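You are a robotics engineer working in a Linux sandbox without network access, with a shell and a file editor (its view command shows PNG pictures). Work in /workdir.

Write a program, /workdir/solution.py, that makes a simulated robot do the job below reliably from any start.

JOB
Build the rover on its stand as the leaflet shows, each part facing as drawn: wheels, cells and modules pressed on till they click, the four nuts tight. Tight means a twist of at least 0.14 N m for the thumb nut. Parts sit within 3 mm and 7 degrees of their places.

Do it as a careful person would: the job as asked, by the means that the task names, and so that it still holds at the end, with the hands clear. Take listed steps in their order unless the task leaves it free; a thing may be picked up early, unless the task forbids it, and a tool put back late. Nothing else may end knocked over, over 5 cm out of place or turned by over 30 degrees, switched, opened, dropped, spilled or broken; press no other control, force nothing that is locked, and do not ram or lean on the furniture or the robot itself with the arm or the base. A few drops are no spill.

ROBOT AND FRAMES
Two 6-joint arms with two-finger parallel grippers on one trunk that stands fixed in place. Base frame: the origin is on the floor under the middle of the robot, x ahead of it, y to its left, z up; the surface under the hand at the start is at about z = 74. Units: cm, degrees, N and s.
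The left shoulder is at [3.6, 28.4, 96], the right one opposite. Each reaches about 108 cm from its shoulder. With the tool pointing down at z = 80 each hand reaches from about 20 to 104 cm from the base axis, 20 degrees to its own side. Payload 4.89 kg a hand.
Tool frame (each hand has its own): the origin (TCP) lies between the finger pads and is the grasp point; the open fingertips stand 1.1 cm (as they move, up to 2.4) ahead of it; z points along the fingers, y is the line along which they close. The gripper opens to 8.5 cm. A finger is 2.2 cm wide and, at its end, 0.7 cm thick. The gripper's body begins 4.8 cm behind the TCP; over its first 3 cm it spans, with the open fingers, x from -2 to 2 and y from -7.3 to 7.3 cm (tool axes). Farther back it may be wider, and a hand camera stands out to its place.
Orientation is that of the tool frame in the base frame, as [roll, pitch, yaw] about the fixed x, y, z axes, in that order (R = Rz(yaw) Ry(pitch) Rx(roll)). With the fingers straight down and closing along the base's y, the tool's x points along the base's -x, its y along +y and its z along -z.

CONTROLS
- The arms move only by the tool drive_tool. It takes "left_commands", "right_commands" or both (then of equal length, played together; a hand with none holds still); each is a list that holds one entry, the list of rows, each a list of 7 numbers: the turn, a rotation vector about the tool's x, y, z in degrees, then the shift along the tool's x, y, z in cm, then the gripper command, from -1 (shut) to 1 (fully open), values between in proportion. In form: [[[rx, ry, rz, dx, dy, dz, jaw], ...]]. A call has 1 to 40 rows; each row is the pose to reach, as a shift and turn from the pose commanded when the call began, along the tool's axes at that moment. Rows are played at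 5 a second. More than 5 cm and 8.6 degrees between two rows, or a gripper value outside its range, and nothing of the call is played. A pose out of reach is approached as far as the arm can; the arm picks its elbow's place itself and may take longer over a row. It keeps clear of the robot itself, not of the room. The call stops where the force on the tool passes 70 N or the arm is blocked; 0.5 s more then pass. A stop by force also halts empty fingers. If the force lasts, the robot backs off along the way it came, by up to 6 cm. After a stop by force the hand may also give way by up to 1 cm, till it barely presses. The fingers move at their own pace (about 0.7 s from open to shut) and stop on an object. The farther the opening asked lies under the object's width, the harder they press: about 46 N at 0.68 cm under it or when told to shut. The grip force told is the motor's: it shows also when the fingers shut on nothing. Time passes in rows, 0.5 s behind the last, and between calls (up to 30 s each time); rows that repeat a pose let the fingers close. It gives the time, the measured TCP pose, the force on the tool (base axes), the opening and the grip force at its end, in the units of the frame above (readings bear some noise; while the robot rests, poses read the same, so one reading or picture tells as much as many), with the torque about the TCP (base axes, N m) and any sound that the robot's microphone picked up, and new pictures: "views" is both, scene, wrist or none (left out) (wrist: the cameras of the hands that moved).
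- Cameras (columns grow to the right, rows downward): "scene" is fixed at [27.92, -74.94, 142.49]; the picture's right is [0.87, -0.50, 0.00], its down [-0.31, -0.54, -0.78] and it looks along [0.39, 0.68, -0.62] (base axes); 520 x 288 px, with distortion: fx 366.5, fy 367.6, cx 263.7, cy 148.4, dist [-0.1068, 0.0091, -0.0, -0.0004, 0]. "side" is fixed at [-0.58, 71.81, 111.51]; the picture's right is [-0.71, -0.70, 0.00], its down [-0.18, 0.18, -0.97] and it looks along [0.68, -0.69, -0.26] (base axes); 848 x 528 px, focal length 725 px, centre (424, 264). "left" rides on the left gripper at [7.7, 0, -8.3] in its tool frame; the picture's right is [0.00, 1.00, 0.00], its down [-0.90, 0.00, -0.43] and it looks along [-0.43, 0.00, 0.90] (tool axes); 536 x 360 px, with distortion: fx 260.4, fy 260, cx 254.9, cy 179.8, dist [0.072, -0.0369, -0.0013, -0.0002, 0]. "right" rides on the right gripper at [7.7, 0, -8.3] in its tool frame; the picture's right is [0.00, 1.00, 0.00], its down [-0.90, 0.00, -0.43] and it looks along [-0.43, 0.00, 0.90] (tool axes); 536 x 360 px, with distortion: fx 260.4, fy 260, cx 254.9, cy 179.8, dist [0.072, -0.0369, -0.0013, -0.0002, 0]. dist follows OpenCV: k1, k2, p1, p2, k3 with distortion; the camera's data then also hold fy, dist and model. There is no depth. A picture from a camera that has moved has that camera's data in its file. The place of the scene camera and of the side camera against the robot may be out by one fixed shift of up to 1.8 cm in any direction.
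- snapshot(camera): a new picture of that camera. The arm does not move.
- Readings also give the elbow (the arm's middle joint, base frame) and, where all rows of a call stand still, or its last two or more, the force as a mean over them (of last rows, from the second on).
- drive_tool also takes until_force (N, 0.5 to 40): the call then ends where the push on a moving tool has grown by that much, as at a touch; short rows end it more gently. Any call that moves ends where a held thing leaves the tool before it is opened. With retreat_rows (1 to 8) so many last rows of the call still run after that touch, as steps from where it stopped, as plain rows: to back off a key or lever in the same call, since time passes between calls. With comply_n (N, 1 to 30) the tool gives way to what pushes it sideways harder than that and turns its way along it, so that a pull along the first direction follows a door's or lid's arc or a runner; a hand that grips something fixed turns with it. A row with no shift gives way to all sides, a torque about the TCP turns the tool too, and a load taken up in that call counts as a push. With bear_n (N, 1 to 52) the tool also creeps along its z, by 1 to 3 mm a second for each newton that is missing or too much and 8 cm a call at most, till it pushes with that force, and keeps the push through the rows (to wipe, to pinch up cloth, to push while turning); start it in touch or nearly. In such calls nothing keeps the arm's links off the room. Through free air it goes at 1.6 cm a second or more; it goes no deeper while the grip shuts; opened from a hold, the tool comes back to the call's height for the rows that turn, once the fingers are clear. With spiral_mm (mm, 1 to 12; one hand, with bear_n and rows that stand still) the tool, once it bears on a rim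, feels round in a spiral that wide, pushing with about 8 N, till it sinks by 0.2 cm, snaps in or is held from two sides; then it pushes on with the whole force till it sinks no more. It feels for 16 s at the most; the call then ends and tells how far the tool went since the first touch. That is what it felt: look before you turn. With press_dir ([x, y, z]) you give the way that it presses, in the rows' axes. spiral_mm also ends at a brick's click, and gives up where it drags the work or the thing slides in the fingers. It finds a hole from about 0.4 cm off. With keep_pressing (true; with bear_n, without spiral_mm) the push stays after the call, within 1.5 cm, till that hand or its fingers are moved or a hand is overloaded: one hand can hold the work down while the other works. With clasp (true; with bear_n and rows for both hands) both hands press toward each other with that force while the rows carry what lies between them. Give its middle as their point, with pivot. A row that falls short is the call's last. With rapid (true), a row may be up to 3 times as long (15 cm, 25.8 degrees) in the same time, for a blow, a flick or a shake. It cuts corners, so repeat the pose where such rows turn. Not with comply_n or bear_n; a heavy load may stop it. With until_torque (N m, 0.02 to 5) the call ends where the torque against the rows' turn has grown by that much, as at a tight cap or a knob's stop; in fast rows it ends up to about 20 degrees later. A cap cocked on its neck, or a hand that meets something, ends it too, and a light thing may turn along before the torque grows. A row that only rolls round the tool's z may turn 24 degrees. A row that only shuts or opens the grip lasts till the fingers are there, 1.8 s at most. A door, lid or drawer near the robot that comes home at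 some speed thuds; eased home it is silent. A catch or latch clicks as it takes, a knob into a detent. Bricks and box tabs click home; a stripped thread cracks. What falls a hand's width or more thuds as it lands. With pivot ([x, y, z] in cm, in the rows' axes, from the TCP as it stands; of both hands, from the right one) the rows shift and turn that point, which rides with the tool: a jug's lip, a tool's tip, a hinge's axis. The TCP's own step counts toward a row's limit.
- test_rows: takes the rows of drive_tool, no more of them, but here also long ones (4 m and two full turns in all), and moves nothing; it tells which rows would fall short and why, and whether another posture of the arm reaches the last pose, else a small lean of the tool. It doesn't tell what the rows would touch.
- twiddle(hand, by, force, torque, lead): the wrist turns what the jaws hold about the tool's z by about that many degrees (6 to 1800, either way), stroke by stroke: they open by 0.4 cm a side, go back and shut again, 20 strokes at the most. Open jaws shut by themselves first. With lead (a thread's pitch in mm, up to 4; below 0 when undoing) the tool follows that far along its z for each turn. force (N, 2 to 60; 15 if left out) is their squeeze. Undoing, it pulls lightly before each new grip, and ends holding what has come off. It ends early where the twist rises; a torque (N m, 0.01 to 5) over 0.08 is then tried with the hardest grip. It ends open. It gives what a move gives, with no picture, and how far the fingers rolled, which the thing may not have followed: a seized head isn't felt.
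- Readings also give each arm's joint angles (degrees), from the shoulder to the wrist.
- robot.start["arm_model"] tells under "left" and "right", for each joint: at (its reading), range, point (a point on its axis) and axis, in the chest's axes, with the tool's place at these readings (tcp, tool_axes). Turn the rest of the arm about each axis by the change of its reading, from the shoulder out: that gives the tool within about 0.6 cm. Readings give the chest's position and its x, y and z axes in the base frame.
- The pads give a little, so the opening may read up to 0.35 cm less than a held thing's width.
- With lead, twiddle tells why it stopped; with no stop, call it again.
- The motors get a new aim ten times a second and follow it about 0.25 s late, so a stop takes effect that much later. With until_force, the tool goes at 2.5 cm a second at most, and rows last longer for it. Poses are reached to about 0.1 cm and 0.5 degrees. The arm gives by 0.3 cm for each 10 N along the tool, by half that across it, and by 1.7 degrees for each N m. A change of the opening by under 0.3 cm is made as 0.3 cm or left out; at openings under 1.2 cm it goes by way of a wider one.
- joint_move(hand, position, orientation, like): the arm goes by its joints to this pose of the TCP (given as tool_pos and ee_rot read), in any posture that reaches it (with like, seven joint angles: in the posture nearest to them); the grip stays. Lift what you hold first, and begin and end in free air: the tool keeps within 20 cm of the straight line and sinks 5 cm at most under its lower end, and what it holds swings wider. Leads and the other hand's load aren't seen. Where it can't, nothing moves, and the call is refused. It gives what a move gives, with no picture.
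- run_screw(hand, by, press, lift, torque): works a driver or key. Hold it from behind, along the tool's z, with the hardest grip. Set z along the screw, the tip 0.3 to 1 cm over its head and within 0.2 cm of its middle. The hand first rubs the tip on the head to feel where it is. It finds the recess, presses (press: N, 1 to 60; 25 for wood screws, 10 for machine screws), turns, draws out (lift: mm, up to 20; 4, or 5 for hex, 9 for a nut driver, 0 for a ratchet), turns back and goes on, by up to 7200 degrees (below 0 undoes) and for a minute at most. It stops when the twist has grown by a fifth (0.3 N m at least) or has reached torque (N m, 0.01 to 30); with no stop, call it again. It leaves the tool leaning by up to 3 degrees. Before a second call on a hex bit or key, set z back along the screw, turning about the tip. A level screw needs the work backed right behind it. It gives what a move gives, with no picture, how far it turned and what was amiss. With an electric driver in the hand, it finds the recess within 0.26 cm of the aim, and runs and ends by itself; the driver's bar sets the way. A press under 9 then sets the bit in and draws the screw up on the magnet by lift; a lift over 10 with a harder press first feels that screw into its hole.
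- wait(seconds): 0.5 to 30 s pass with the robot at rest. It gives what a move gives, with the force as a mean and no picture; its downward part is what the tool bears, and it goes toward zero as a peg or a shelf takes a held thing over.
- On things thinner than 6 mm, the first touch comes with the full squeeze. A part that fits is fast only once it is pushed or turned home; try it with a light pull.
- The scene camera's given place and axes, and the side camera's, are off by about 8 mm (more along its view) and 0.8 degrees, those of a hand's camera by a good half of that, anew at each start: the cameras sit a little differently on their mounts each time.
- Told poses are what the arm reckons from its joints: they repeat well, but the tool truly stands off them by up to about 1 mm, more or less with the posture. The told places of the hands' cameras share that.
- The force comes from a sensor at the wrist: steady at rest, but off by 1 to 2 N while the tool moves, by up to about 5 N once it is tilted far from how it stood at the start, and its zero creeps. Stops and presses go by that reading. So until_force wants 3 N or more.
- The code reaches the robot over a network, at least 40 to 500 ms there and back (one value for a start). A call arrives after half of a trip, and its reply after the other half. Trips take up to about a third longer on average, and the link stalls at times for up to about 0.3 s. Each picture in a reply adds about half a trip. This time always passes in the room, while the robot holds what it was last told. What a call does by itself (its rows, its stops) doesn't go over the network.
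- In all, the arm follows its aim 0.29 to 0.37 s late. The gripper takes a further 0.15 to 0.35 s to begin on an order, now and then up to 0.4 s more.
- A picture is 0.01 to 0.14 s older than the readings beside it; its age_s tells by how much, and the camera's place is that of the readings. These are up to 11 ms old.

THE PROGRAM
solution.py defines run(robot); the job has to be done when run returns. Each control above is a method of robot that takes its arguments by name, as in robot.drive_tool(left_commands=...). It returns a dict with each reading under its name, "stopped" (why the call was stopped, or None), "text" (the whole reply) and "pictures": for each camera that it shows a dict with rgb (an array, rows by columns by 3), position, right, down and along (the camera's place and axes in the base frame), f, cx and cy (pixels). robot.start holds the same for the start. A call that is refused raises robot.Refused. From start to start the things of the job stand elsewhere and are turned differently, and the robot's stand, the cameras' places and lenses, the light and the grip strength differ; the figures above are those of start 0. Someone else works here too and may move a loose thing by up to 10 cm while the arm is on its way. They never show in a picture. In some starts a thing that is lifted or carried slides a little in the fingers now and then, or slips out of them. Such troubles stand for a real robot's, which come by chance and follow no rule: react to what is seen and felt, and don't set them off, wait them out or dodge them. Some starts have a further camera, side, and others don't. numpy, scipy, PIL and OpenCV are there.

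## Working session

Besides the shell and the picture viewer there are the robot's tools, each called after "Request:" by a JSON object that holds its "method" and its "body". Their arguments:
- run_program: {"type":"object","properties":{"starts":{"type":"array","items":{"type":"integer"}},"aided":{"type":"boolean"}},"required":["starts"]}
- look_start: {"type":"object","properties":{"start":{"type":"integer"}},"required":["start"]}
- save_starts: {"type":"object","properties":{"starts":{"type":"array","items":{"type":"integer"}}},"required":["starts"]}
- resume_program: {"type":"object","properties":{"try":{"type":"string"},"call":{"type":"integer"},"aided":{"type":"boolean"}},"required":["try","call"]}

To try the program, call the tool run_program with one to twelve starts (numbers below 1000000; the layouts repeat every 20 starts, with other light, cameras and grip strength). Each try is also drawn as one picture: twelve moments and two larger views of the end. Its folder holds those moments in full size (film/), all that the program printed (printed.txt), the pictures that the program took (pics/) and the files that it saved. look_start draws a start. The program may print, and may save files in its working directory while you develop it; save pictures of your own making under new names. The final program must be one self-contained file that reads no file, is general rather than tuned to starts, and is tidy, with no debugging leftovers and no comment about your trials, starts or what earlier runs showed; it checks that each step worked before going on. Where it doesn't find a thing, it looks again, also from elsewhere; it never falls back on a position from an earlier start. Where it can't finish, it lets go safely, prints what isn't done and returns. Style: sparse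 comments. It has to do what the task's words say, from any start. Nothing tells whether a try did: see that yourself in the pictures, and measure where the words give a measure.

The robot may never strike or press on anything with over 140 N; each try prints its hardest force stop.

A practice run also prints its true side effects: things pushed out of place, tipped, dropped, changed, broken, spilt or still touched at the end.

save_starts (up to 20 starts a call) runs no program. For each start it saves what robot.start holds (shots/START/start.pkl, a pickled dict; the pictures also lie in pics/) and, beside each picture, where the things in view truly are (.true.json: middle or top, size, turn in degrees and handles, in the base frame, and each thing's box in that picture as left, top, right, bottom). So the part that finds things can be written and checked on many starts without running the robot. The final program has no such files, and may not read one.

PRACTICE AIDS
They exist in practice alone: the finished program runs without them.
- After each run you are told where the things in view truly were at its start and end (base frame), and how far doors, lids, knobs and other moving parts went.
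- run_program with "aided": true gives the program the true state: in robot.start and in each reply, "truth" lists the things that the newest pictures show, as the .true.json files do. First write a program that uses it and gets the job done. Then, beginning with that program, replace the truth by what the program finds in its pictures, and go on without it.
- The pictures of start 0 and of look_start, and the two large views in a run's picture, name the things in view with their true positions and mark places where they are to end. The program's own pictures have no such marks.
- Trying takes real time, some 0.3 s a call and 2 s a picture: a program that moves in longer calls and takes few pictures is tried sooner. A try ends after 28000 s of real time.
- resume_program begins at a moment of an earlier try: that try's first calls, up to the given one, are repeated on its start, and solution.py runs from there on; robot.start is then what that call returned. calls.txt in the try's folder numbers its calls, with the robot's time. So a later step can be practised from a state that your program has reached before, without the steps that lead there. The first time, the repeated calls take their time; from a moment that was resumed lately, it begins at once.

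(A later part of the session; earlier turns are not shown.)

```bash
cd /workdir && cat src/e_search.py src/f_world.py
```

```text
# ---------------------------------------------------------------- finding parts

TINT = np.array([[1 / 3, 1 / 3, 1 / 3], [1, -1, 0], [0, -1, 1]])
TINT_LOW, TINT_STEP, TINT_BINS = np.array([-2.0, -1.1, -1.5]), np.array([0.1, 0.02, 0.025]), (28, 120, 104)
SURE = 3.0


def tint(colours):
    """Brightness, redness and blueness on a log scale."""
    return np.log(colours + 0.1) @ TINT.T


def likelihoods():
    """For every colour bin, how much likelier each material is than just anything (log)."""
    grid = (np.indices(TINT_BINS).reshape(3, -1).T + 0.5) * TINT_STEP + TINT_LOW
    table = np.zeros((len(grid), len(MATERIALS)), np.float32)
    for m, name in enumerate(MATERIALS):
        for cluster in np.array(LOOKS[name][1:]) / 100:
            root = np.zeros((3, 3))
            root[np.tril_indices(3)] = cluster[4:]
            square = (np.linalg.solve(root, (grid - cluster[1:4]).T) ** 2).sum(0)
            table[:, m] += cluster[0] * 0.075 / np.prod(np.diag(root)) * (1 + square / 5) ** -4
    return np.log(table + 0.03)


def colour_bins(view):
    bins = np.clip(((tint(view.image) - TINT_LOW) / TINT_STEP).astype(int), 0, np.array(TINT_BINS) - 1)
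    return np.ravel_multi_index(np.moveaxis(bins, -1, 0), TINT_BINS).astype(np.int32)


class Backdrop:
    """What a view should show without the loose parts, and how well that explains each pixel."""

    def __init__(self, view, things, leaflet, rim):
        self.view, self.eye, self.code = view, view.pose[:3, 3], colour_bins(view)
        height, width = self.code.shape
        pixels = np.indices((height // 2, width // 2)).reshape(2, -1).T[:, ::-1] * 2 + 0.5
        self.rays = view.rays(pixels)
        self.depth = (TABLE - self.eye[2]) / np.minimum(self.rays[:, 2], -0.01)
        spots = (self.eye + self.rays * self.depth[:, None])[:, :2]
        self.label = np.where(np.all((spots > rim[0]) & (spots < rim[1]), axis=1), 0, -1)
        self.paint(leaflet, -1)
        self.paint(view.hand(), -1)
        self.paint(things)
        self.explain()

    def paint(self, shape, label=None):
        depth, hit, _ = shape.cast(self.eye, self.rays)
        front = depth < self.depth
        self.depth[front], self.label[front] = depth[front], shape.material[hit[front]] if label is None else label

    def explain(self):
        height, width = self.code.shape
        label = np.pad(self.label.reshape(height // 2, width // 2).repeat(2, 0).repeat(2, 1), 2, 'edge')
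        self.base = np.full(self.code.shape, -np.inf, np.float32)
        for row, column in ((0, 2), (4, 2), (2, 0), (2, 4)):
            near = label[row:row + height, column:column + width]
            self.base = np.maximum(self.base, np.where(near < 0, np.inf, LIKELIHOOD[self.code, near]))

    def gain(self, points, material):
        """How much better the material explains the picture at each point, and whether that point is seen."""
        pixels = self.view.project(points)
        inside = self.view.contains(pixels, 1)
        column, row = np.moveaxis((pixels * inside[..., None] + 0.5).astype(int), -1, 0)
        base = self.base[row, column]
        depth = self.depth[row // 2 * (self.code.shape[1] // 2) + column // 2]
        seen = inside & (base < np.inf) & (np.linalg.norm(points - self.eye, axis=-1) < depth + 0.6)
        return np.clip(LIKELIHOOD[self.code[row, column], material] - base, -SURE, SURE) * seen, seen

    def seeds(self, kind):
        """Places where unexplained patches of the kind's colours lie, with their areas."""
        marked = (LIKELIHOOD[:, kind.keys].max(1) > LIKELIHOOD_BEST - 1)[self.code] & (LIKELIHOOD_BEST[self.code] > self.base + 2)
        marked = cv2.morphologyEx(marked.astype(np.uint8), cv2.MORPH_OPEN, np.ones((2, 2)))
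        _, _, stats, middles = cv2.connectedComponentsWithStats(cv2.morphologyEx(marked, cv2.MORPH_CLOSE, np.ones((3, 3))))
        for area, (column, row) in zip(stats[1:, 4], middles[1:]):
            cell = int(row) // 2 * (self.code.shape[1] // 2) + int(column) // 2
            ray = self.rays[cell]
            depth = self.depth[cell] + kind.key_height / min(ray[2], -0.3)
            if area * (depth / self.view.f) ** 2 > kind.least_patch and depth < 60:
                yield self.eye + depth * ray, area


def sphere(count):
    z, around = spaced(count, 1), 2.39996 * np.arange(count)
    return np.c_[np.sqrt(1 - z * z) * np.cos(around), np.sqrt(1 - z * z) * np.sin(around), z]


BEARINGS = sphere(160)


@functools.cache
def sprites(kind):
    """For each bearing: sample points on what is seen of the part, their materials, and the area seen."""
    grid = np.stack(np.meshgrid(spaced(36, 1), spaced(36, 1), [0]), -1).reshape(-1, 3) * kind.radius
    rows = []
    for bearing in BEARINGS:
        eye = kind.middle + 300 * bearing
        rays = unit(apply(swing(Z, bearing) @ spin(Z, 27), grid) + kind.middle - eye)
        depth, hit, _ = kind.shape.cast(eye, rays)
        hits = np.nonzero(hit >= 0)[0]
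        chosen = hits[np.linspace(0, len(hits) - 1, 110).astype(int)]
        rows.append((eye + rays[chosen] * depth[chosen, None], kind.shape.material[hit[chosen]], len(hits) * (kind.radius / 18) ** 2))
    return [np.array(column) for column in zip(*rows)]


def likeness(kind, poses, backdrops):
    """For each pose: the evidence that the part lies so, and the area of it that the views could see."""
    points, materials, areas = sprites(kind)
    turn, place = poses[:, :3, :3], poses[:, :3, 3]
    evidence, area = np.zeros((2, len(poses)))
    for backdrop in backdrops:
        bearing = (np.einsum('ni,nij->nj', backdrop.eye - place - turn @ kind.middle, turn) @ BEARINGS.T).argmax(1)
        gain, seen = backdrop.gain(points[bearing] @ turn.transpose(0, 2, 1) + place[:, None], materials[bearing])
        evidence += gain.mean(1) * areas[bearing]
        area += seen.mean(1) * areas[bearing]
    return evidence, area


@functools.cache
def resting(kind):
    """The corners of the part's hull, and the unlike ways in which it can lie on a table."""
    hull = ConvexHull(kind.skin)
    ups, weight = [], kind.middle
    faces = np.unique(np.round(hull.equations, 3), axis=0)
    for face in faces[np.argsort(-faces[:, :3] @ weight - faces[:, 3])]:
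        support = kind.skin[kind.skin @ face[:3] + face[3] > -0.03]
        flat = apply(swing(face[:3], Z), support - weight)[:, :2]
        if ConvexHull(flat, qhull_options='QJ').equations[:, 2].max() < 0.12:
            if all(angle(apply(same, face[:3]), -up) > 9 for up in ups for same in kind.same):
                ups.append(-face[:3])
    corners = kind.skin[np.unique((kind.skin @ sphere(300).T).argmax(0))]
    return np.vstack([corners, kind.skin[::len(kind.skin) // 40]]), [swing(up, Z) for up in ups]


class Ground:
    """Heights of what loose parts may lie on."""
    CELL = 0.25

    def __init__(self, stand, shapes):
        self.corner, self.maps = stand[:2, 3] - 30, []
        cells = np.c_[np.indices((240, 240)).reshape(2, -1).T * self.CELL + self.corner, np.full(240 ** 2, TABLE)]
        eye = stand[:3, 3] + 3000 * Z
        rays = unit(cells - eye)
        for shape in shapes:
            self.maps.append(np.maximum(eye[2] + shape.cast(eye, rays)[0] * rays[:, 2], TABLE).reshape(240, 240))

    def height(self, points, layer):
        cell = np.clip(((points[..., :2] - self.corner) / self.CELL + 0.5).astype(int), 0, 239)
        return self.maps[layer][cell[..., 0], cell[..., 1]]

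    def settle(self, kind, poses):
        """Lowers each pose till the part touches: the chassis if its middle is over that, else table or trays."""
        points = resting(kind)[0] @ poses[:, :3, :3].transpose(0, 2, 1) + poses[:, None, :3, 3]
        aboard = self.height(poses[:, :3, :3] @ kind.middle + poses[:, :3, 3], 1) > TABLE + 2
        floor = np.where(aboard[:, None], self.height(points, 1), self.height(points, 0))
        poses[:, 2, 3] += (floor - points[..., 2]).max(1)
        return poses


def jostled(kind, poses, count, tilt, turn, cm, random):
    """Random neighbours of the poses, turned about the part's middle."""
    poses = poses[random.integers(len(poses), size=count)]
    spread = np.radians([tilt, tilt, turn]) * np.c_[np.tile(random.random((count, 1)) < 0.5, 2), np.ones(count)]
    middle = poses[:, :3, :3] @ kind.middle + poses[:, :3, 3] + random.normal(size=(count, 3)) * cm
    poses[:, :3, :3] = Rotation.from_rotvec(random.normal(size=(count, 3)) * spread).as_matrix() @ poses[:, :3, :3]
    poses[:, :3, 3] = middle - poses[:, :3, :3] @ kind.middle
    return poses


def search(kind, seed, backdrops, ground, known=()):
    """A few unlike poses near the seed in which the part explains the pictures, the best first."""
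    random = np.random.default_rng(0)
    step = 0.25 + kind.radius / 7
    offsets = [np.array([x, y, 0]) * step for x in (-1, 0, 1) for y in (-1, 0, 1)]
    turned = [spin(Z, yaw) @ rest for rest in resting(kind)[1]
              for yaw in range(0, 1 if kind.axis is not None and abs(apply(rest, kind.axis)[2]) > 0.99 else 360, 15)]
    poses = np.array(turned).repeat(len(offsets), 0)
    poses[:, :3, 3] = seed + np.tile(offsets, (len(turned), 1)) - poses[:, :3, :3] @ kind.key_middle
    poses = np.array([*ground.settle(kind, poses), *(pose for pose in known if gap(pose, shift(seed))[0] < 4)])
    evidence = likeness(kind, poses, backdrops)[0]
    results, least = [], max(0, 0.5 * evidence.max())
    while len(results) < 3 and evidence.max() > least:
        best = poses[evidence.argmax()][None]
        evidence[kind.turn_between(best[0], poses) < 35] = 0
        for scale in (1, 0.7, 0.5, 0.3):
            best = np.vstack([best, ground.settle(kind, jostled(kind, best, 80, 10 * scale, 10 * scale, 0.6 * step * scale, random))])
            scores = likeness(kind, best, backdrops)[0]
            best = best[np.argsort(-scores)[:5]]
        results.append((scores.max(), best[0]))
    return [pose for _, pose in sorted(results, key=lambda result: -result[0])]


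def proof(kind, pose, backdrops):
    """Like likeness(), for one pose and pixel by pixel."""
    shape, middle, evidence, area = kind.shape.at(pose), apply(pose, kind.middle), 0.0, 1e-6
    for backdrop in backdrops:
        rays = backdrop.rays[backdrop.rays @ (middle - backdrop.eye) > np.sqrt(abs(np.sum((middle - backdrop.eye) ** 2) - kind.radius ** 2))]
        depth, hit, _ = shape.cast(backdrop.eye, rays)
        depth, rays, hit = depth[hit >= 0], rays[hit >= 0], hit[hit >= 0]
        gain, seen = backdrop.gain(backdrop.eye + rays * depth[:, None], shape.material[hit])
        patch = (2 * depth / backdrop.view.f) ** 2 * (rays @ backdrop.view.pose[:3, 2]) ** 3
        evidence, area = evidence + gain @ patch, area + seen @ patch
    return evidence, area


LIKELIHOOD = likelihoods()
LIKELIHOOD_BEST = LIKELIHOOD.max(1)


# ---------------------------------------------------------------- the bench as the robot knows it

class Part:
    def __init__(self, kind, pose):
        self.kind, self.pose = kind, pose
        self.views, self.stays_free = {}, False

    @property
    def shape(self):
        return self.kind.shape.at(self.pose)

    @property
    def skin(self):
        return apply(self.pose, self.kind.skin)

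    @property
    def middle(self):
        return apply(self.pose, self.kind.middle)


class Place(Part):
    """Where a part is to be put: it goes in by the depth, and is made fast by a click or a thread, or not at all."""

    def __init__(self, kind, pose, depth=0.0, fastening=None, host=None, cost=0.0):
        super().__init__(kind, pose)
        self.depth, self.fastening, self.host, self.cost = depth, fastening, host, cost
        self.out = pose[:3, 1] if depth and kind.name == 'wheel' else Z
        self.most_tilt = 3 if fastening == 'thread' else 20 if fastening and kind.name in SLOTS else 63
        self.least_gap = -0.15 if depth and kind.name == 'cell' else 0.08
        self.catch = {'wheel': 0.5, 'cell': 0.9}.get(kind.name, depth + 0.25) if fastening == 'click' else -np.inf

    def nearest(self, pose):
        """Of the poses that look alike in this place, the one nearest to the given one."""
        return min((self.pose @ same for same in self.kind.same), key=lambda own: gap(own, pose)[1])

    def misfit(self, pose):
        """By how many cm and degrees a part in this pose is off."""
        kind = self.kind
        if kind.axis is None:
            return gap(self.nearest(pose), pose)
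        return gap(self.pose, pose)[0], angle(self.nearest(pose)[:3, :3] @ kind.axis, pose[:3, :3] @ kind.axis)

    def blockers(self, bench, but=None):
        """The loose parts that lie where this one has to pass."""
        swept = Shape.union([self.shape.at(shift(self.out * rise)) for rise in np.linspace(0, self.depth + 1, 4)])
        return [part for part in bench.loose if part is not but and np.linalg.norm(part.middle - self.middle) < 20
                and swept.distance(part.skin[::3]).min() < 0.35]


class Step:
    """One part of the leaflet."""

    def __init__(self, name, depth, fastening, host, pose):
        self.kind, self.depth, self.fastening, self.host, self.pose = KINDS[name], depth, fastening, KINDS[host], pose

    def seat(self, bench):
        host = next(part for part in bench.built if part.kind is self.host)
        return Place(self.kind, host.pose @ self.pose, self.depth, self.fastening, host)


STAGES = [[Step(*step, pose) for pose in poses] for *step, poses in STEPS]
ORDER = [step for stage in STAGES for step in stage]


def table_votes(views, points):
    """For each point: in how many views it has the table's colour, and in how many it is seen."""
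    votes, seen = np.zeros((2, *points.shape[:-1]))
    for view in views:
        height, width = view.image.shape[:2]
        cells = np.indices((height // 8 + 1, width // 8 + 1))
        hidden = view.hand().cast(view.pose[:3, 3], view.rays(cells.reshape(2, -1).T[:, ::-1] * 8 + 4))[1] >= 0
        hidden = cv2.dilate(hidden.reshape(cells.shape[1:]).astype(np.uint8), np.ones((3, 3))) > 0
        pixels = view.project(points)
        inside = view.contains(pixels, 2)
        column, row = np.moveaxis((pixels * inside[..., None] + 0.5).astype(int), -1, 0)
        inside &= ~hidden[row // 8, column // 8]
        votes += inside & (LIKELIHOOD[colour_bins(view), 0] > 0)[row, column]
        seen += inside
    return votes, seen


def find_rim(views):
    """Opposite corners of the table top."""
    cells = np.stack(np.meshgrid(np.arange(10.0, 130), np.arange(-100.0, 100), [TABLE], indexing='ij'), -1)[:, :, 0]
    votes, seen = table_votes(views, cells)
    top = cv2.morphologyEx((votes > 0.4 * seen).astype(np.uint8), cv2.MORPH_OPEN, np.ones((5, 5)))
    _, labels, stats, _ = cv2.connectedComponentsWithStats(cv2.morphologyEx(top, cv2.MORPH_CLOSE, np.ones((5, 5))))
    spots = cells[labels == 1 + stats[1:, 4].argmax(), :2]
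    return np.percentile(spots, 0.3, axis=0), np.percentile(spots, 99.7, axis=0)


def find_leaflet(views, stand):
    """The leaflet's pose: where the table shows just outside its border but not inside."""
    def border(inset):
        sides = [(0, s * (21.1 - inset), z) for s in (-1, 1) for z in np.arange(1.5, 9)]
        return apply(LEAN, [(0, y, inset) for y in np.linspace(-19, 19, 20)] + sides)

    grid = itertools.product(np.arange(10, 32), np.arange(-18, 19, 1.5), np.arange(-15, 16, 3))
    poses = np.array([stand @ shift(x, y, 0) @ spin(Z, yaw) for x, y, yaw in grid])
    probes = np.einsum('nij,skj->nski', poses[:, :3, :3], np.stack([border(-1.2), border(1.2)])) + poses[:, None, None, :3, 3]
    votes, seen = table_votes(views, probes)
    best = poses[(votes.sum(2) / (seen.sum(2) + 1) @ (1, -1)).argmax()]
    return fit(LEAFLET, best, views, [CHASSIS.at(stand)], stiffness((0.01, 0.01, 9), (3, 3, 0.01)), ROUGH)[0]


def bore_shows(wheel, view):
    """Whether the wheel's face that is turned to the camera has the dark bore in its middle."""
    side, around = np.sign((view.pose - wheel)[:3, 3] @ wheel[:3, 1]), np.pi * spaced(12, 1)
    circle = np.c_[np.cos(around), 0 * around, np.sin(around)]
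    middles = np.array([(x, 1.13 * side, z) for x, z in itertools.product(0.24 * spaced(9, 1), repeat=2)])
    probes = apply(wheel, middles[:, None] + np.vstack([0.08 * circle, 0.42 * circle]))
    light = cv2.remap(view.image[..., :2].sum(2), view.project(probes).astype(np.float32), None, cv2.INTER_LINEAR)
    log('bore', side, (np.percentile(light[:, 12:], 20, axis=1) / light[:, :12].mean(1)).max())
    return np.any(np.percentile(light[:, 12:], 20, axis=1) > 1.35 * light[:, :12].mean(1))


def nearest(backdrops, point):
    """The four closest views that show the point."""
    showing = [backdrop for backdrop in backdrops if backdrop.gain(point[None], 0)[1][0]]
    return sorted(showing, key=lambda backdrop: np.linalg.norm(backdrop.eye - point))[:4]


class Bench:
    """The stand, the parts built in and the loose ones."""

    def __init__(self, stand, views):
        self.stand, self.built, self.loose, self.failed = stand, [Part(KINDS['chassis'], stand)], [], []
        self.rim, self.leaflet = find_rim(views), EASEL.at(find_leaflet(views, stand))
        self.leaflet_skin, self.ground = self.leaflet.skin(1.0), self.survey_ground()

    def fixtures(self, without=None):
        return Shape.union([TRAYS.at(self.stand), *(part.shape for part in self.built if part is not without)])

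    def survey_ground(self):
        return Ground(self.stand, [TRAYS.at(self.stand), self.fixtures()])

    def scenery(self, without=None):
        return [self.fixtures(without), self.leaflet, *(part.shape for part in self.loose if part is not without)]

    def outlook(self, kind):
        """The bench without loose parts, with the rover as it will be when the last part of this kind is due."""
        later = copy.copy(self)
        later.built, later.loose = self.built[:1], []
        for step in ORDER[:max(i for i, step in enumerate(ORDER) if step.kind is kind)]:
            later.built.append(step.seat(later))
        return later

    def wanted(self, kind):
        return kind.count - sum(part.kind is kind for part in self.built + self.loose)

    def missing(self):
        return sum(self.wanted(kind) for kind in KINDS.values())

    def sharpen(self, part, views, passes=ROUGH[2:] + FINE):
        """Refines a loose part's pose on the edges in the views; returns the share of edges found."""
        pose, support = fit(part.kind.shape, part.pose, views, self.scenery(part), stiffness(5, (0.3, 0.3, 0.15)), passes, sizing=0.01)
        part.pose = part.kind.squared(pose)
        return support

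    def level(self, part, views):
        """Refines the pose once more, square on the table if the part lies nearly so."""
        kind, pose, belief = part.kind, part.pose, stiffness(5, 0.2)
        up = pose[2, :3]
        if kind.axis is None:
            square = np.sign(up) * (np.abs(up) == np.abs(up).max())
        else:
            along = kind.axis * (up @ kind.axis)
            square = along if abs(up @ kind.axis) > 0.7 else up - along
        laid = moved(swing(pose[:3, :3] @ square, Z) @ pose, pose[:3, 3])
        in_slot = kind.name in SLOTS and up[2] > 0.9 and abs(pose[2, 3] - TABLE - HOLDER_TOP) < 0.25
        laid = shift(0, 0, TABLE + HOLDER_TOP - laid[2, 3] if in_slot else TABLE - apply(laid, kind.skin)[:, 2].min()) @ laid
        free, support = fit(kind.shape, pose, views, self.scenery(part), belief, sizing=0.01)
        part.pose = free
        if angle(up, square) < 6:
            on_table = abs((laid - pose)[2, 3]) < 0.25
            laid = laid if on_table else moved(laid, pose[:3, 3])
            belief = stiffness((0.1, 0.1, 5), (0.2, 0.2, 0.03 if on_table else 0.2))
            laid, level_support = fit(kind.shape, laid, views, self.scenery(part), belief, sizing=0.01)
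            part.pose = laid if level_support > 0.85 * support else free
        return support

    def realign(self, host, views, others):
        """Corrects the rover's pose, which has some play on the stand, by what the views show of the host."""
        shown = self.built if host is self.built[0] else [host]
        shape = Shape.union([part.shape for part in shown]).at(inverse(host.pose))
        scenery = [TRAYS.at(self.stand), *others, *(part.shape for part in self.built + self.loose if part not in shown)]
        pose, support = fit(shape, host.pose, views, scenery, stiffness((0.03, 0.03, 0.5), (0.1, 0.1, 0.01)), ROUGH[2:] + FINE, sizing=0.005)
        move = pose @ inverse(host.pose)
        log('realign', dtw(host.pose, pose), round(support, 2))
        for part in self.built:
            part.pose = move @ part.pose
        return move

    def decide(self, kind, poses, backdrops):
        """The part in the best of the poses and their look-alikes, or None if none is borne out."""
        near = nearest(backdrops, apply(poses[0], kind.middle))
        options = []
        for pose in poses + [poses[0] @ twin for twin in kind.twins] if near else ():
            part = Part(kind, pose)
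            support = self.sharpen(part, [backdrop.view for backdrop in near])
            evidence, area = proof(kind, part.pose, near)
            # A nut's collar hardly shows, but the height of its rim tells which way up it lies.
            sunk = abs((self.ground.settle(kind, part.pose[None].copy())[0] - part.pose)[2, 3]) * (kind.name == 'nut')
            options.append((evidence * (0.4 + support) * (1 - min(sunk, 0.35)), evidence / area, support, part))
        if options:
            _, quality, support, part = max(options, key=lambda option: option[0])
            part.rate = (quality, support, sorted([o[0] for o in options if kind.turn_between(part.pose, o[3].pose) > 30] + [0])[-1] / _)
            if quality > 0.5 and support > 0.25:
                return part
        return None

    def backdrops(self, views):
        fixtures = self.fixtures()
        return [Backdrop(view, fixtures, self.leaflet, self.rim) for view in views]

    def shows(self, part, views):
        """Whether the views bear out that the part lies so."""
        evidence, area = likeness(part.kind, part.pose[None], self.backdrops(views))
        return evidence[0] > 0.5 * area[0]

    def update(self, views, hints=()):
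        """Checks the loose parts that the views show, and takes in those that lie somewhere new; hints are likely parts."""
        backdrops = self.backdrops(views)

        def rate(kind, pose):
            evidence, area = (value[0] for value in likeness(kind, pose[None], backdrops))
            return evidence / max(area, 1e-6), area / sprites(kind)[2].mean(), evidence

        def admit(part):
            self.loose.append(part)
            for backdrop in backdrops:
                if backdrop.view.contains(backdrop.view.project(part.middle), -25 * part.kind.radius):
                    backdrop.paint(part.shape)
                    backdrop.explain()

        known, self.loose = sorted(self.loose, key=lambda part: -part.kind.radius), []
        for part in known:
            quality, glimpses, _ = rate(part.kind, part.pose)
            if glimpses < 0.5 or quality > 0.7:
                admit(part)
        for _ in range(2):
            found = [(kind, poses) for kind in KINDS.values() if self.wanted(kind) > 0
                     for poses in self.candidates(kind, backdrops, [part.pose for part in hints if part.kind is kind])]
            while found:
                found = [(rate(kind, poses[0]), kind, poses) for kind, poses in found if self.wanted(kind) > 0]
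                found = sorted(((evidence / (glimpses + 1), kind, poses) for (quality, glimpses, evidence), kind, poses in found
                                if quality > 0.5 and glimpses > 0.6), key=lambda entry: entry[0])
                found = [entry[1:] for entry in found]
                part = self.decide(*found.pop(), backdrops) if found else None
                if part:
                    admit(part)

    def candidates(self, kind, backdrops, known):
        seeds = sorted((seed for backdrop in backdrops for seed in backdrop.seeds(kind)), key=lambda seed: -seed[1])
        tried = []
        for seed, _ in seeds:
            if len(tried) < 14 and all(np.linalg.norm(seed - other) > 1.2 + kind.radius / 4 for other in tried):
                tried.append(seed)
                poses = search(kind, seed, nearest(backdrops, seed), self.ground, known)
                if poses:
                    yield poses
```

```bash
cd /workdir && cat src/g_arm.py src/h_plan.py
```

```text
# ---------------------------------------------------------------- arms

DOWN = frame(np.diag([-1.0, 1.0, -1.0]))
CAMERA = frame(np.c_[Y, unit(np.array([-0.9, 0, -0.43])), unit(np.array([-0.43, 0, 0.9]))], (7.7, 0, -8.3))
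WIDE = 8.5
SETTLING = inverse(stiffness(0.2, 0.05))


class Setback(Exception):
    """A step did not go as planned."""


def wrap(degrees):
    return (degrees + 180) % 360 - 180


def lean_and_heading(pose):
    lean = swing(-Z, pose[:3, 2])
    level = lean[:3, :3].T @ pose[:3, 1]
    return Rotation.from_matrix(lean[:3, :3]).as_rotvec(), np.degrees(np.arctan2(-level[0], level[1]))


def camera_aimed(target, distance, heading, tilt):
    """The tool pose whose camera looks at the target, tilted from straight down toward the heading."""
    tool = spin(Z, heading) @ spin(Y, 25.5 - tilt) @ DOWN
    camera = tool @ CAMERA
    return moved(tool, np.asarray(target) - distance * camera[:3, 2] - camera[:3, 3])


class Hand:
    """One arm: its reach, its moves and its camera."""

    def __init__(self, robot, name):
        self.robot, self.name, self.reply = robot, name, robot.start
        self.side = 1 if name == 'left' else -1
        self.mount, self.stand = np.eye(4), None
        self.park = moved(DOWN, (42, 58 * self.side, 108))
        self.aim, self.doubt, self.jaw = self.pose, SETTLING.copy(), min(WIDE, self.opening)
        self.tare, self.clicked = np.zeros(3), False
        model = robot.start['arm_model'][name]
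        chest = frame(np.array(robot.start['chest axes']).T, robot.start['chest position'])
        points, axes = apply(chest, model['point']), np.array(model['axis']) @ chest[:3, :3].T
        self.base, tool = points[0], self.pose
        self.wrist = (tool[:3, 3] - points[5]) @ tool[:3, 2]
        wrist = tool[:3, 3] - self.wrist * tool[:3, 2]
        self.offset = (wrist - self.base) @ axes[1]
        self.knuckle = np.linalg.norm(np.cross(wrist - points[4], axes[1]))
        self.links = [np.linalg.norm(np.cross(points[b] - points[a], axes[1])) for a, b in ((1, 3), (3, 4))]
        self.roll_sense, self.roll_zero = np.sign(axes[6] @ tool[:3, 2]), 0.0
        self.roll_zero = model['at'][6] - self.posture(tool)[1]

    def read(self, what):
        return np.array(self.reply[f'{self.name}_{what}'], float)

    @property
    def pose(self):
        return frame(Rotation.from_euler('xyz', self.read('ee_rot'), degrees=True).as_matrix(), self.read('tool_pos'))

    @property
    def opening(self):
        return float(self.read('opening'))

    @property
    def force(self):
        return self.read('force') - self.tare

    def posture(self, tool):
        """For one tool pose or many: slack in the reach, the last joint's angle, and points along the wrist and forearm."""
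        wrist = tool[..., :3, 3] - self.wrist * tool[..., :3, 2]
        flat = (wrist - self.base)[..., :2]
        distance = np.maximum(np.linalg.norm(flat, axis=-1), abs(self.offset) + 0.1)
        heading = np.arctan2(flat[..., 1], flat[..., 0]) - np.arcsin(self.offset / distance)
        across = np.stack([-np.sin(heading), np.cos(heading), 0 * heading], -1)
        ahead = unit(np.cross(tool[..., :3, 2], across))
        knuckle = wrist - self.knuckle * ahead
        chord = knuckle - self.offset * across - self.base
        length, (upper, fore) = np.linalg.norm(chord, axis=-1, keepdims=True), self.links
        along = (length ** 2 + upper ** 2 - fore ** 2) / (2 * length)
        elbow = self.base + unit(chord) * along + np.cross(unit(chord), across) * np.sqrt(np.maximum(upper ** 2 - along ** 2, 0))
        roll = np.degrees(np.arctan2((ahead * -tool[..., :3, 1]).sum(-1), (ahead * tool[..., :3, 0]).sum(-1)))
        links = np.concatenate([np.linspace(wrist, knuckle - 2 * ahead, 3), np.linspace(knuckle, self.base + chord, 3),
                                np.linspace(self.base + chord, elbow, 5)])
        slack = np.minimum(upper + fore - 1.0 - length[..., 0], distance - 24)
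        return slack, wrap(self.roll_zero + self.roll_sense * roll), links

    def reaches(self, tool):
        slack, roll, _ = self.posture(tool)
        return (slack > 0) & (np.abs(roll) < 166)

    def line(self, start, end, step=4.5):
        """Poses from start to end, turning the way round that the last joint allows."""
        (lean, heading), (last_lean, last_heading) = lean_and_heading(start), lean_and_heading(end)
        turn = wrap(last_heading - heading)
        for turn in (turn, turn - 360 * np.sign(turn)):
            swept = np.hypot(turn, np.degrees(np.linalg.norm(last_lean - lean)))
            count = int(np.ceil(max(gap(start, end)[0] / step, swept / min(7.5, 4 * step), 1)))
            poses = [frame(Rotation.from_rotvec(lean + t * (last_lean - lean)).as_matrix(), start[:3, 3] + t * (end - start)[:3, 3])
                     @ spin(Z, heading + t * turn) @ DOWN for t in np.arange(1, count + 1) / count]
            if np.abs(np.diff(self.posture(np.array([start] + poses))[1])).max() < 90:
                break
        return poses

    def call(self, control, **arguments):
        try:
            self.reply = getattr(self.robot, control)(**arguments)
        except self.robot.Refused as refusal:
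            raise Setback(f'a call was refused: {refusal}') from None
        self.clicked |= bool(re.search('heard:.*(snap|click)', self.reply['text']))
        return self.reply['stopped']

    def play(self, poses, jaw=None, **options):
        """Drives through the poses; returns whether a touch ended that, as until_force asks."""
        if jaw is not None:
            self.jaw = jaw
        command = float(np.clip(self.jaw / WIDE * 2 - 1, -1, 1))
        while poses:
            rows = []
            for pose in poses[:40]:
                twist = twist_between(np.eye(4), inverse(self.aim) @ pose)
                if rows and np.linalg.norm(twist[:3]) > 2.7:
                    break
                rows.append([*np.degrees(twist[:3]).tolist(), *twist[3:].tolist(), command])
            stopped = self.call('drive_tool', **{f'{self.name}_commands': [rows]}, **options)
            played, poses = poses[:len(rows)], poses[len(rows):]
            if 'as was asked' not in stopped if stopped else 'out of reach' in self.reply['text']:
                self.forget_aim()
                raise Setback(f'the {self.name} hand {(stopped or "falls short").split(";")[0]}')
            if stopped:
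                passed = [twisted(a, t * twist_between(a, b)) for a, b in zip([self.aim] + played, played) for t in np.linspace(0, 1, 9)]
                played = [min(passed, key=lambda pose: np.dot(gap(pose, self.pose), (1, 0.1)))]
                self.doubt += SETTLING
            lever = np.eye(6)
            lever[3:, :3] = np.cross((played[-1] - self.aim)[:3, 3], np.eye(3))
            self.aim, self.doubt = played[-1], lever @ self.doubt @ lever.T + SETTLING / 200
            if stopped:
                return True
        return False

    def forget_aim(self):
        self.aim, self.doubt = self.pose, 4 * SETTLING

    def follow(self, poses, **options):
        """Plays poses through free air. Rows count from the commanded pose, which isn't told: the readings correct its estimate."""
        touched = self.play(poses + poses[-1:], **options)
        if not touched:
            distance, turn = gap(self.aim, self.pose)
            if distance > 0.5 or turn > 2:
                self.doubt += inverse(stiffness(turn + 0.1, distance + 0.1))
            gain = self.doubt @ inverse(self.doubt + SETTLING)
            self.aim, self.doubt = twisted(self.aim, gain @ twist_between(self.aim, self.pose)), self.doubt - gain @ self.doubt
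        return touched

    def go(self, *waypoints, step=4.5, **options):
        legs = zip((self.aim, *waypoints), waypoints)
        return self.follow([pose for start, end in legs for pose in self.line(start, end, step)], **options)

    def push(self, end, step=0.15, **options):
        """A slow move that may touch."""
        return self.play(self.line(self.aim, end, step) + [end] * 2, **options)

    def grip(self, jaw):
        self.play([self.aim] * 4, jaw)
        return self.opening

    def ease(self, out):
        """Takes the push off."""
        self.push(shift(out * ((self.pose - self.aim)[:3, 3] @ out)) @ self.aim, step=0.4)

    def look(self):
        picture = self.robot.snapshot(camera=self.name)['pictures'][self.name]
        return View(picture, self.mount, self.pose, self.opening)


# ---------------------------------------------------------------- planning

TRAYS_SKIN = TRAYS.skin(0.4)
TRAYS_SKIN = TRAYS_SKIN[TRAYS_SKIN[:, 2] > 0.1]
HAND_SKIN = HAND_BODY.skin(2.5)
PLAY = 0.45
SHUT = 0.3
HOVER = 1.0
REGRIP = 1.5


def near_box(points, low, high):
    for k in (2, 0, 1):
        points = points[(points[:, k] > low[k]) & (points[:, k] < high[k])]
    return points


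@functools.cache
def fingers(opening, closed):
    shape = finger_shape(opening, closed)
    return shape, shape.points(np.arange(len(shape)).repeat(8), np.tile(list(itertools.product((-1, 1), repeat=3)), (len(shape), 1)))


class Room:
    """Points on everything that the hands keep clear of."""

    def __init__(self, bench, without=()):
        parts = [part for part in bench.built + bench.loose if part not in without]
        self.leaflet, self.wall, self.failed = bench.leaflet, bench.rim[1][0], bench.failed
        self.points = np.vstack([apply(bench.stand, TRAYS_SKIN), bench.leaflet_skin, *(part.skin for part in parts)])

    def tree(self):
        return cKDTree(self.points)

    def clearance(self, tool, opening, closed=None):
        """How much room the fingers have; the hand's body has to have half a centimetre more."""
        shape, corners = fingers(round(opening, 2), closed)
        local = apply(inverse(tool), self.points)
        body = apply(tool, HAND_SKIN)
        gaps = [apply(tool, corners)[:, 2].min() - TABLE, body[:, 2].min() - TABLE - 0.5, self.wall - body[:, 0].max(), 2.0]
        for solid, points, extra in ((shape, near_box(local, (-3.5, -9.5, -8), (3.5, 9.5, 4.2)), 0),
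                                     (HAND_BODY, near_box(local, (-8.5, -10, -33), (13, 10, -2.3)), 0.5)):
            if len(points):
                gaps.append(solid.distance(points).min() - extra)
        return min(gaps)

    def admits(self, hand, tool):
        """Whether the arm reaches the pose, or each of many, with its links clear."""
        slack, roll, links = hand.posture(tool)
        leaflet = self.leaflet.distance(links.reshape(-1, 3)).reshape(links.shape[:-1])
        clear = (links[..., 2] > TABLE + 11) & (links[..., 0] < self.wall - 4) & (leaflet > 7) & (hand.side * links[..., 1] > -38)
        return (slack > 0) & (np.abs(roll) < 162) & clear.all(0)

    def room_for(self, points):
        return min(self.tree.query(points, distance_upper_bound=5)[0].min(), 5)


@functools.cache
def grasps(kind):
    """Tool poses in the part's frame, with the width gripped and a cost for how little the pads cover."""
    found = []
    for axis, width, middle, half in kind.grips:
        face = np.array(middle) + np.array(list(itertools.product(spaced(7, 1), repeat=3))) * half
        across = Z if axis is not Z else X
        for sign, degrees in itertools.product((1, -1), range(0, 1 if axis is kind.axis else 360, 15)):
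            ahead = apply(spin(axis, degrees), -across)
            turn = np.c_[np.cross(sign * axis, ahead), sign * axis, ahead]
            extent = np.abs(ahead) @ half
            depths = [*np.arange(extent + 0.3, min(0.1, 0.7 - extent), -0.2 - extent / 10), *[0.17] * (kind.name == 'nut')]
            for depth, aside in itertools.product(depths, kind.asides):
                tool = frame(turn, middle + turn @ (aside, 0, depth - fingertip(width)))
                x, _, z = apply(inverse(tool), face).T
                cover = np.mean((np.abs(x) < 1.15) & (z < fingertip(width) - 0.15))
                own = apply(inverse(tool), kind.skin)
                if cover > 0.3 and fingers(width + 0.2, None)[0].distance(own).min() > 0 and own[:, 2].min() > -4.2:
                    cost = 2 * (1 - cover) ** 2 + 0.3 * abs(aside) + 0.1 * abs(depth - extent) + 2 * (width not in kind.firm_widths)
                    found.append((tool, width, cost))
    return [np.array(column) for column in zip(*found)]


def way_out(tool):
    """Upward, but along the pads."""
    return unit(Z - tool[2, 1] * tool[:3, 1])


class Stop:
    """A place where a part lies or is to lie, with a cost for each hand, turn of the part and grasp.

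    A cost is a lower bound until the grasp's clearance has been checked.
    """

    def __init__(self, place, room, hands):
        self.place, self.kind, self.room, self.hands = place, place.kind, room, hands
        poses, self.widths, _ = grasps(self.kind)
        self.tools = place.pose @ np.array(self.kind.same)[:, None] @ poses
        tilt = np.degrees(np.arccos(np.clip(-self.tools[..., 2, 2], -1, 1)))
        sideways = np.degrees(np.arcsin(np.abs(self.tools[..., 2, 1]).clip(0, 1)))
        usable = (tilt < place.most_tilt) & (sideways < 33) & (np.isin(self.widths, self.kind.firm_widths) | (place.host is None))
        for width in np.unique(self.widths):
            chosen = usable & (self.widths == width)
            corners = np.vstack([fingers(round(width + PLAY, 2), width)[1], HAND_SKIN[::3]])
            usable[chosen] = (self.tools[chosen][:, 2, :3] @ corners.T).min(1) + self.tools[chosen][:, 2, 3] > TABLE + 0.08
        tools, leaning = self.tools[usable], (tilt / 100 + (tilt / 60) ** 2 + sideways / 25)[usable]
        for failed in room.failed:
            leaning += np.maximum(0, 1.5 - np.linalg.norm((tools - failed) * (2, 2, 2, 0.3), axis=(1, 2)))
        self.costs = np.full((len(hands), *usable.shape), np.inf)
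        for costs, hand in zip(self.costs, hands):
            slack, roll, _ = hand.posture(tools)
            reached = room.admits(hand, tools) & hand.reaches(shift(0, 0, 9) @ tools)
            costs[usable] = np.where(reached, leaning + (roll / 200) ** 2 + np.maximum(0, 1 - slack / 6), np.inf)
        self.bounds, self.checked = self.costs.min(1), np.zeros(usable.shape, bool)

    def gap(self, tool, width, room):
        """The least clearance on the way in and out, beyond what is needed."""
        ways = [way_out(tool) * rise for rise in (0, 1.5, 4)] + [self.place.out * (self.place.depth + HOVER)] * (self.place.depth > 0)
        least = 2.0
        for way in ways:
            if least > 0:
                least = min(least, room.clearance(shift(way) @ tool, width + PLAY, width) - self.place.least_gap)
        return least

    def check(self, hand, grasp):
        """The tool's pose for the grasp if its cost stands; else None, with the cost brought up to date."""
        same = self.costs[hand, :, grasp].argmin()
        if self.checked[same, grasp]:
            return self.tools[same, grasp]
        gap = self.gap(self.tools[same, grasp], self.widths[grasp], self.room)
        self.costs[:, same, grasp] += 4 * max(0, 0.27 - gap) if gap > 0 else np.inf
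        self.checked[same, grasp] = True
        self.bounds[:, grasp] = self.costs[:, :, grasp].min(1)
        if self.checked.sum() > 1200:
            self.costs[:, ~self.checked] = np.inf
            self.bounds = self.costs.min(1)
        return None


class Hop:
    """One carry of a part: from stop to stop, with the hand, the tool's poses at both ends and the width gripped."""

    def __init__(self, cost=np.inf, source=None, target=None, hand=None, start=None, end=None, width=None):
        self.cost, self.source, self.target, self.hand, self.start, self.end, self.width = cost, source, target, hand, start, end, width


def best_hop(source, target):
    while True:
        bounds = grasps(source.kind)[2] + source.bounds + target.bounds
        hand, grasp = np.unravel_index(bounds.argmin(), bounds.shape)
        if bounds[hand, grasp] == np.inf:
            return Hop()
        end = target.check(hand, grasp)
        start = None if end is None else source.check(hand, grasp)
        if start is not None:
            return Hop(bounds[hand, grasp], source, target, source.hands[hand], start, end, source.widths[grasp])


def best_chain(stops, ends):
    """The first hop of the cheapest chain from the first stop to one of the ends (indices)."""
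    own, fees = np.tile(grasps(stops[0].kind)[2], 2), np.array([REGRIP + stop.place.cost for stop in stops])
    bounds, costs = np.array([stop.bounds.ravel() for stop in stops]), np.zeros((len(stops), len(stops)))
    chain, best, least = range(len(stops)), Hop(), np.inf
    for _ in range(150 if len(ends) else 0):
        bounds[chain] = [stops[i].bounds.ravel() for i in chain]
        for i in chain:
            costs[i] = costs[:, i] = (own + bounds[i] + bounds).min(1)
        totals, before = dijkstra(costs + fees, indices=0, return_predecessors=True)
        chain = [ends[totals[ends].argmin()]]
        if totals[chain[0]] >= least - 0.3:
            break
        while chain[0]:
            chain.insert(0, before[chain[0]])
        hops = [best_hop(stops[a], stops[b]) for a, b in zip(chain, chain[1:])]
        total = sum(hop.cost for hop in hops) + fees[chain[1:]].sum()
        if total < least:
            best, least = hops[0], total
    return best


def open_space(bench, taken, points):
    """How far each point is, seen from above, from the taken ones, the wheels' places and the table's rim."""
    wheels = [step.seat(bench).skin for step in ORDER if step.kind.name == 'wheel']
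    flat = points[..., :2]
    space = cKDTree(np.vstack([taken, *wheels])[::3, :2]).query(flat)[0]
    return np.minimum(space, np.minimum(flat - bench.rim[0], bench.rim[1] - flat).min(-1))


def free_spots(bench, part, room):
    """A few open places on the table, each with a cost."""
    grid = apply(bench.stand, list(itertools.product(np.arange(-17, 15, 1.5), np.arange(-44, 45, 1.5), [0])))
    space = open_space(bench, room.points, grid) - part.kind.radius
    costs = np.where(space > 1.2, 0.15 * np.maximum(0, 6 - space) + 0.01 * np.linalg.norm(grid - part.middle, axis=1), np.inf)
    spots = []
    while len(spots) < 4 and costs.min() < np.inf:
        spots.append((grid[costs.argmin()], costs.min()))
        costs[np.linalg.norm(grid - spots[-1][0], axis=1) < 18] = np.inf
    return spots


def layovers(bench, part, room, hands):
    """Stops where the part can be set down for a new grip: on the table, or in its slot of the holder."""
    kind, places = part.kind, []
    for (spot, cost), rest, yaw in itertools.product(free_spots(bench, part, room), [*kind.steady, moved(part.pose, 0)], range(0, 360, 45)):
        pose = spin(Z, yaw) @ rest
        if not any(gap(place.pose, shift(spot))[0] < 8 and kind.turn_between(pose, place.pose) < 25 for place in places):
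            pose = bench.ground.settle(kind, moved(pose, spot - apply(pose, kind.middle))[None])[0]
            # A nut that is turned over is let go just above the table, as the slanting fingers reach below it.
            turned = kind.name == 'nut' and abs(pose[2, 2] - part.pose[2, 2]) > 0.5
            places.append(Place(kind, shift(0, 0, 0.4 * turned) @ pose, cost=cost))
    for (rank, spot), yaw in itertools.product(enumerate(SLOTS.get(kind.name, [])), (0, 180)):
        slot = Place(kind, bench.stand @ placed(*spot, HOLDER_TOP, spin(Z, yaw)), PLUG, cost=0.3 + 0.5 * rank)
        if not slot.blockers(bench, part):
            places.append(slot)
    return [Stop(place, room, hands) for place in places if gap(place.pose, part.pose)[0] > 1 or kind.turn_between(place.pose, part.pose) > 30]


def route(bench, part, seat, hands, without=()):
    """The first hop of the best way for the part to its seat, or out of the way if there is no seat."""
    room = Room(bench, [part, *without])
    source = Stop(Place(part.kind, part.pose), room, hands)
    if seat is None:
        stops = [source] + layovers(bench, part, room, hands)
        return best_chain(stops, [i for i, stop in enumerate(stops) if gap(stop.place.pose, part.pose)[0] > 6])
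    target = Stop(seat, room, hands)
    hop = best_hop(source, target)
    if hop.cost < 3.6 or best_hop(source, source).cost + best_hop(target, target).cost == np.inf:
        return hop
    return best_chain([source, target] + layovers(bench, part, room, hands), [1])


def hemmed_in(bench, hands):
    """The loose parts that the fingers could hardly get at once the rover has grown beside them."""
    for part in bench.loose:
        if not part.stays_free and np.linalg.norm((part.middle - bench.stand[:3, 3])[:2]) < 21:
            stop = Stop(Place(part.kind, part.pose), Room(bench.outlook(part.kind)), hands)
            if best_hop(stop, stop).cost > 3.5:
                yield part
        part.stays_free = True


def plan(bench, parts, seat, hands, patience=2):
    """The part to move next toward getting one of the parts into the seat, and its hop; it may be one that is in the way."""
    blockers = [other for other in seat.blockers(bench) if other not in parts[:1] or len(parts) > 1] if seat else []
    if any(other in parts for other in blockers):
        parts = [next(other for other in blockers if other in parts)]
        blockers.remove(parts[0])
    for part in parts if not blockers else ():
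        hop = route(bench, part, seat, hands)
        if hop.cost < np.inf:
            return part, hop
    for part in parts if not blockers else ():
        hop = route(bench, part, seat, hands, bench.loose)
        for other in bench.loose if hop.cost < np.inf else ():
            alone = Room(bench, [rest for rest in bench.loose if rest is not other])
            if other is not part and min(hop.source.gap(hop.start, hop.width, alone), hop.target.gap(hop.end, hop.width, alone)) <= 0:
                blockers.append(other)
    return plan(bench, blockers, None, hands, patience - 1) if blockers and patience else (parts[0], Hop())


def pushes(bench, part, room):
    """The ways to push a part so that it has more room after, or room enough, each with its length and a cost."""
    skin = part.skin[::len(part.skin) // 250 + 1]
    taken = room.points[room.points[:, 2] > skin[:, 2].min() + 0.2]
    near = near_box(taken, skin.min(0) - (9, 9, 1), skin.max(0) + (9, 9, 0.1))
    headings, lengths = turns(Z, 24), np.arange(0, 9.1, 0.5)
    moves = np.array(headings)[:, None, :3, 0] * lengths[:, None]
    for heading, along, space in zip(headings, moves, open_space(bench, taken, skin + moves[:, :, None]).min(-1).clip(0, 2.5)):
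        gaps = np.minimum.accumulate([part.shape.distance(near - move).min(initial=1) for move in along])
        useful = (gaps > min(gaps[0], 0) - 0.15) & (lengths >= 2) & (space >= min(space[0] + 0.5, 2.5))
        costs = np.where(useful, 0.1 * lengths - space, np.inf)
        if useful.any():
            yield heading, lengths[costs.argmin()], costs.min(), space[0] == 2.5


def shove(bench, part, hands):
    """A push with shut fingers that gives the part more room; one that has room is pushed high up, to tip it."""
    room, skin, options = Room(bench, [part]), part.skin, []
    low, high, tips = skin[:, 2].min(), skin[:, 2].max(), fingers(SHUT, None)[0].skin(0.5)
    for heading, length, cost, tipping in pushes(bench, part, room):
        for turn, tilt, lift, aside in itertools.product(turns(Z, 4), (0, -25, 25, -45, 45, -62, 62), (0.2, 0.45, 0.7), (0, -0.5, 0.5, -1, 1)):
            height = low + lift * (high - low if tipping else min(high - low, 2.2))
            options.append((cost + abs(tilt) / 60 + abs(lift - tipping) + aside ** 2, heading, length, turn, tilt, height, aside))
    for cost, heading, length, turn, tilt, height, aside in sorted(options, key=lambda option: option[0]):
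        way, tool = heading[:3, 0], heading @ turn @ spin(Y, tilt) @ DOWN
        points = apply(tool, tips)
        tip = points[points[:, 2] < points[:, 2].min() + 0.01].mean(0)
        origin = np.r_[part.middle[:2], height] + aside * heading[:3, 1] - tip
        overlap = ((points + origin)[points[:, 2] + origin[2] < high] @ way).max() - (skin @ way).min()
        start = moved(tool, origin - (overlap + 0.3) * way)
        moves = [along * way for along in np.arange(0, length + 0.4, 0.5)] + [along * way + rise * Z for along in (0, length) for rise in (1.5, 4)]
        poses = np.array([shift(move) @ start for move in moves])
        if all(gap(start, failed)[0] > 1 for failed in bench.failed) and all(room.clearance(pose, SHUT) > 0.12 for pose in poses):
            for hand in sorted(hands, key=lambda hand: -hand.side * start[1, 3]):
                if room.admits(hand, poses).all():
                    return Hop(cost, hand=hand, start=start, end=shift((length + 0.3) * way) @ start)
    return Hop()
```

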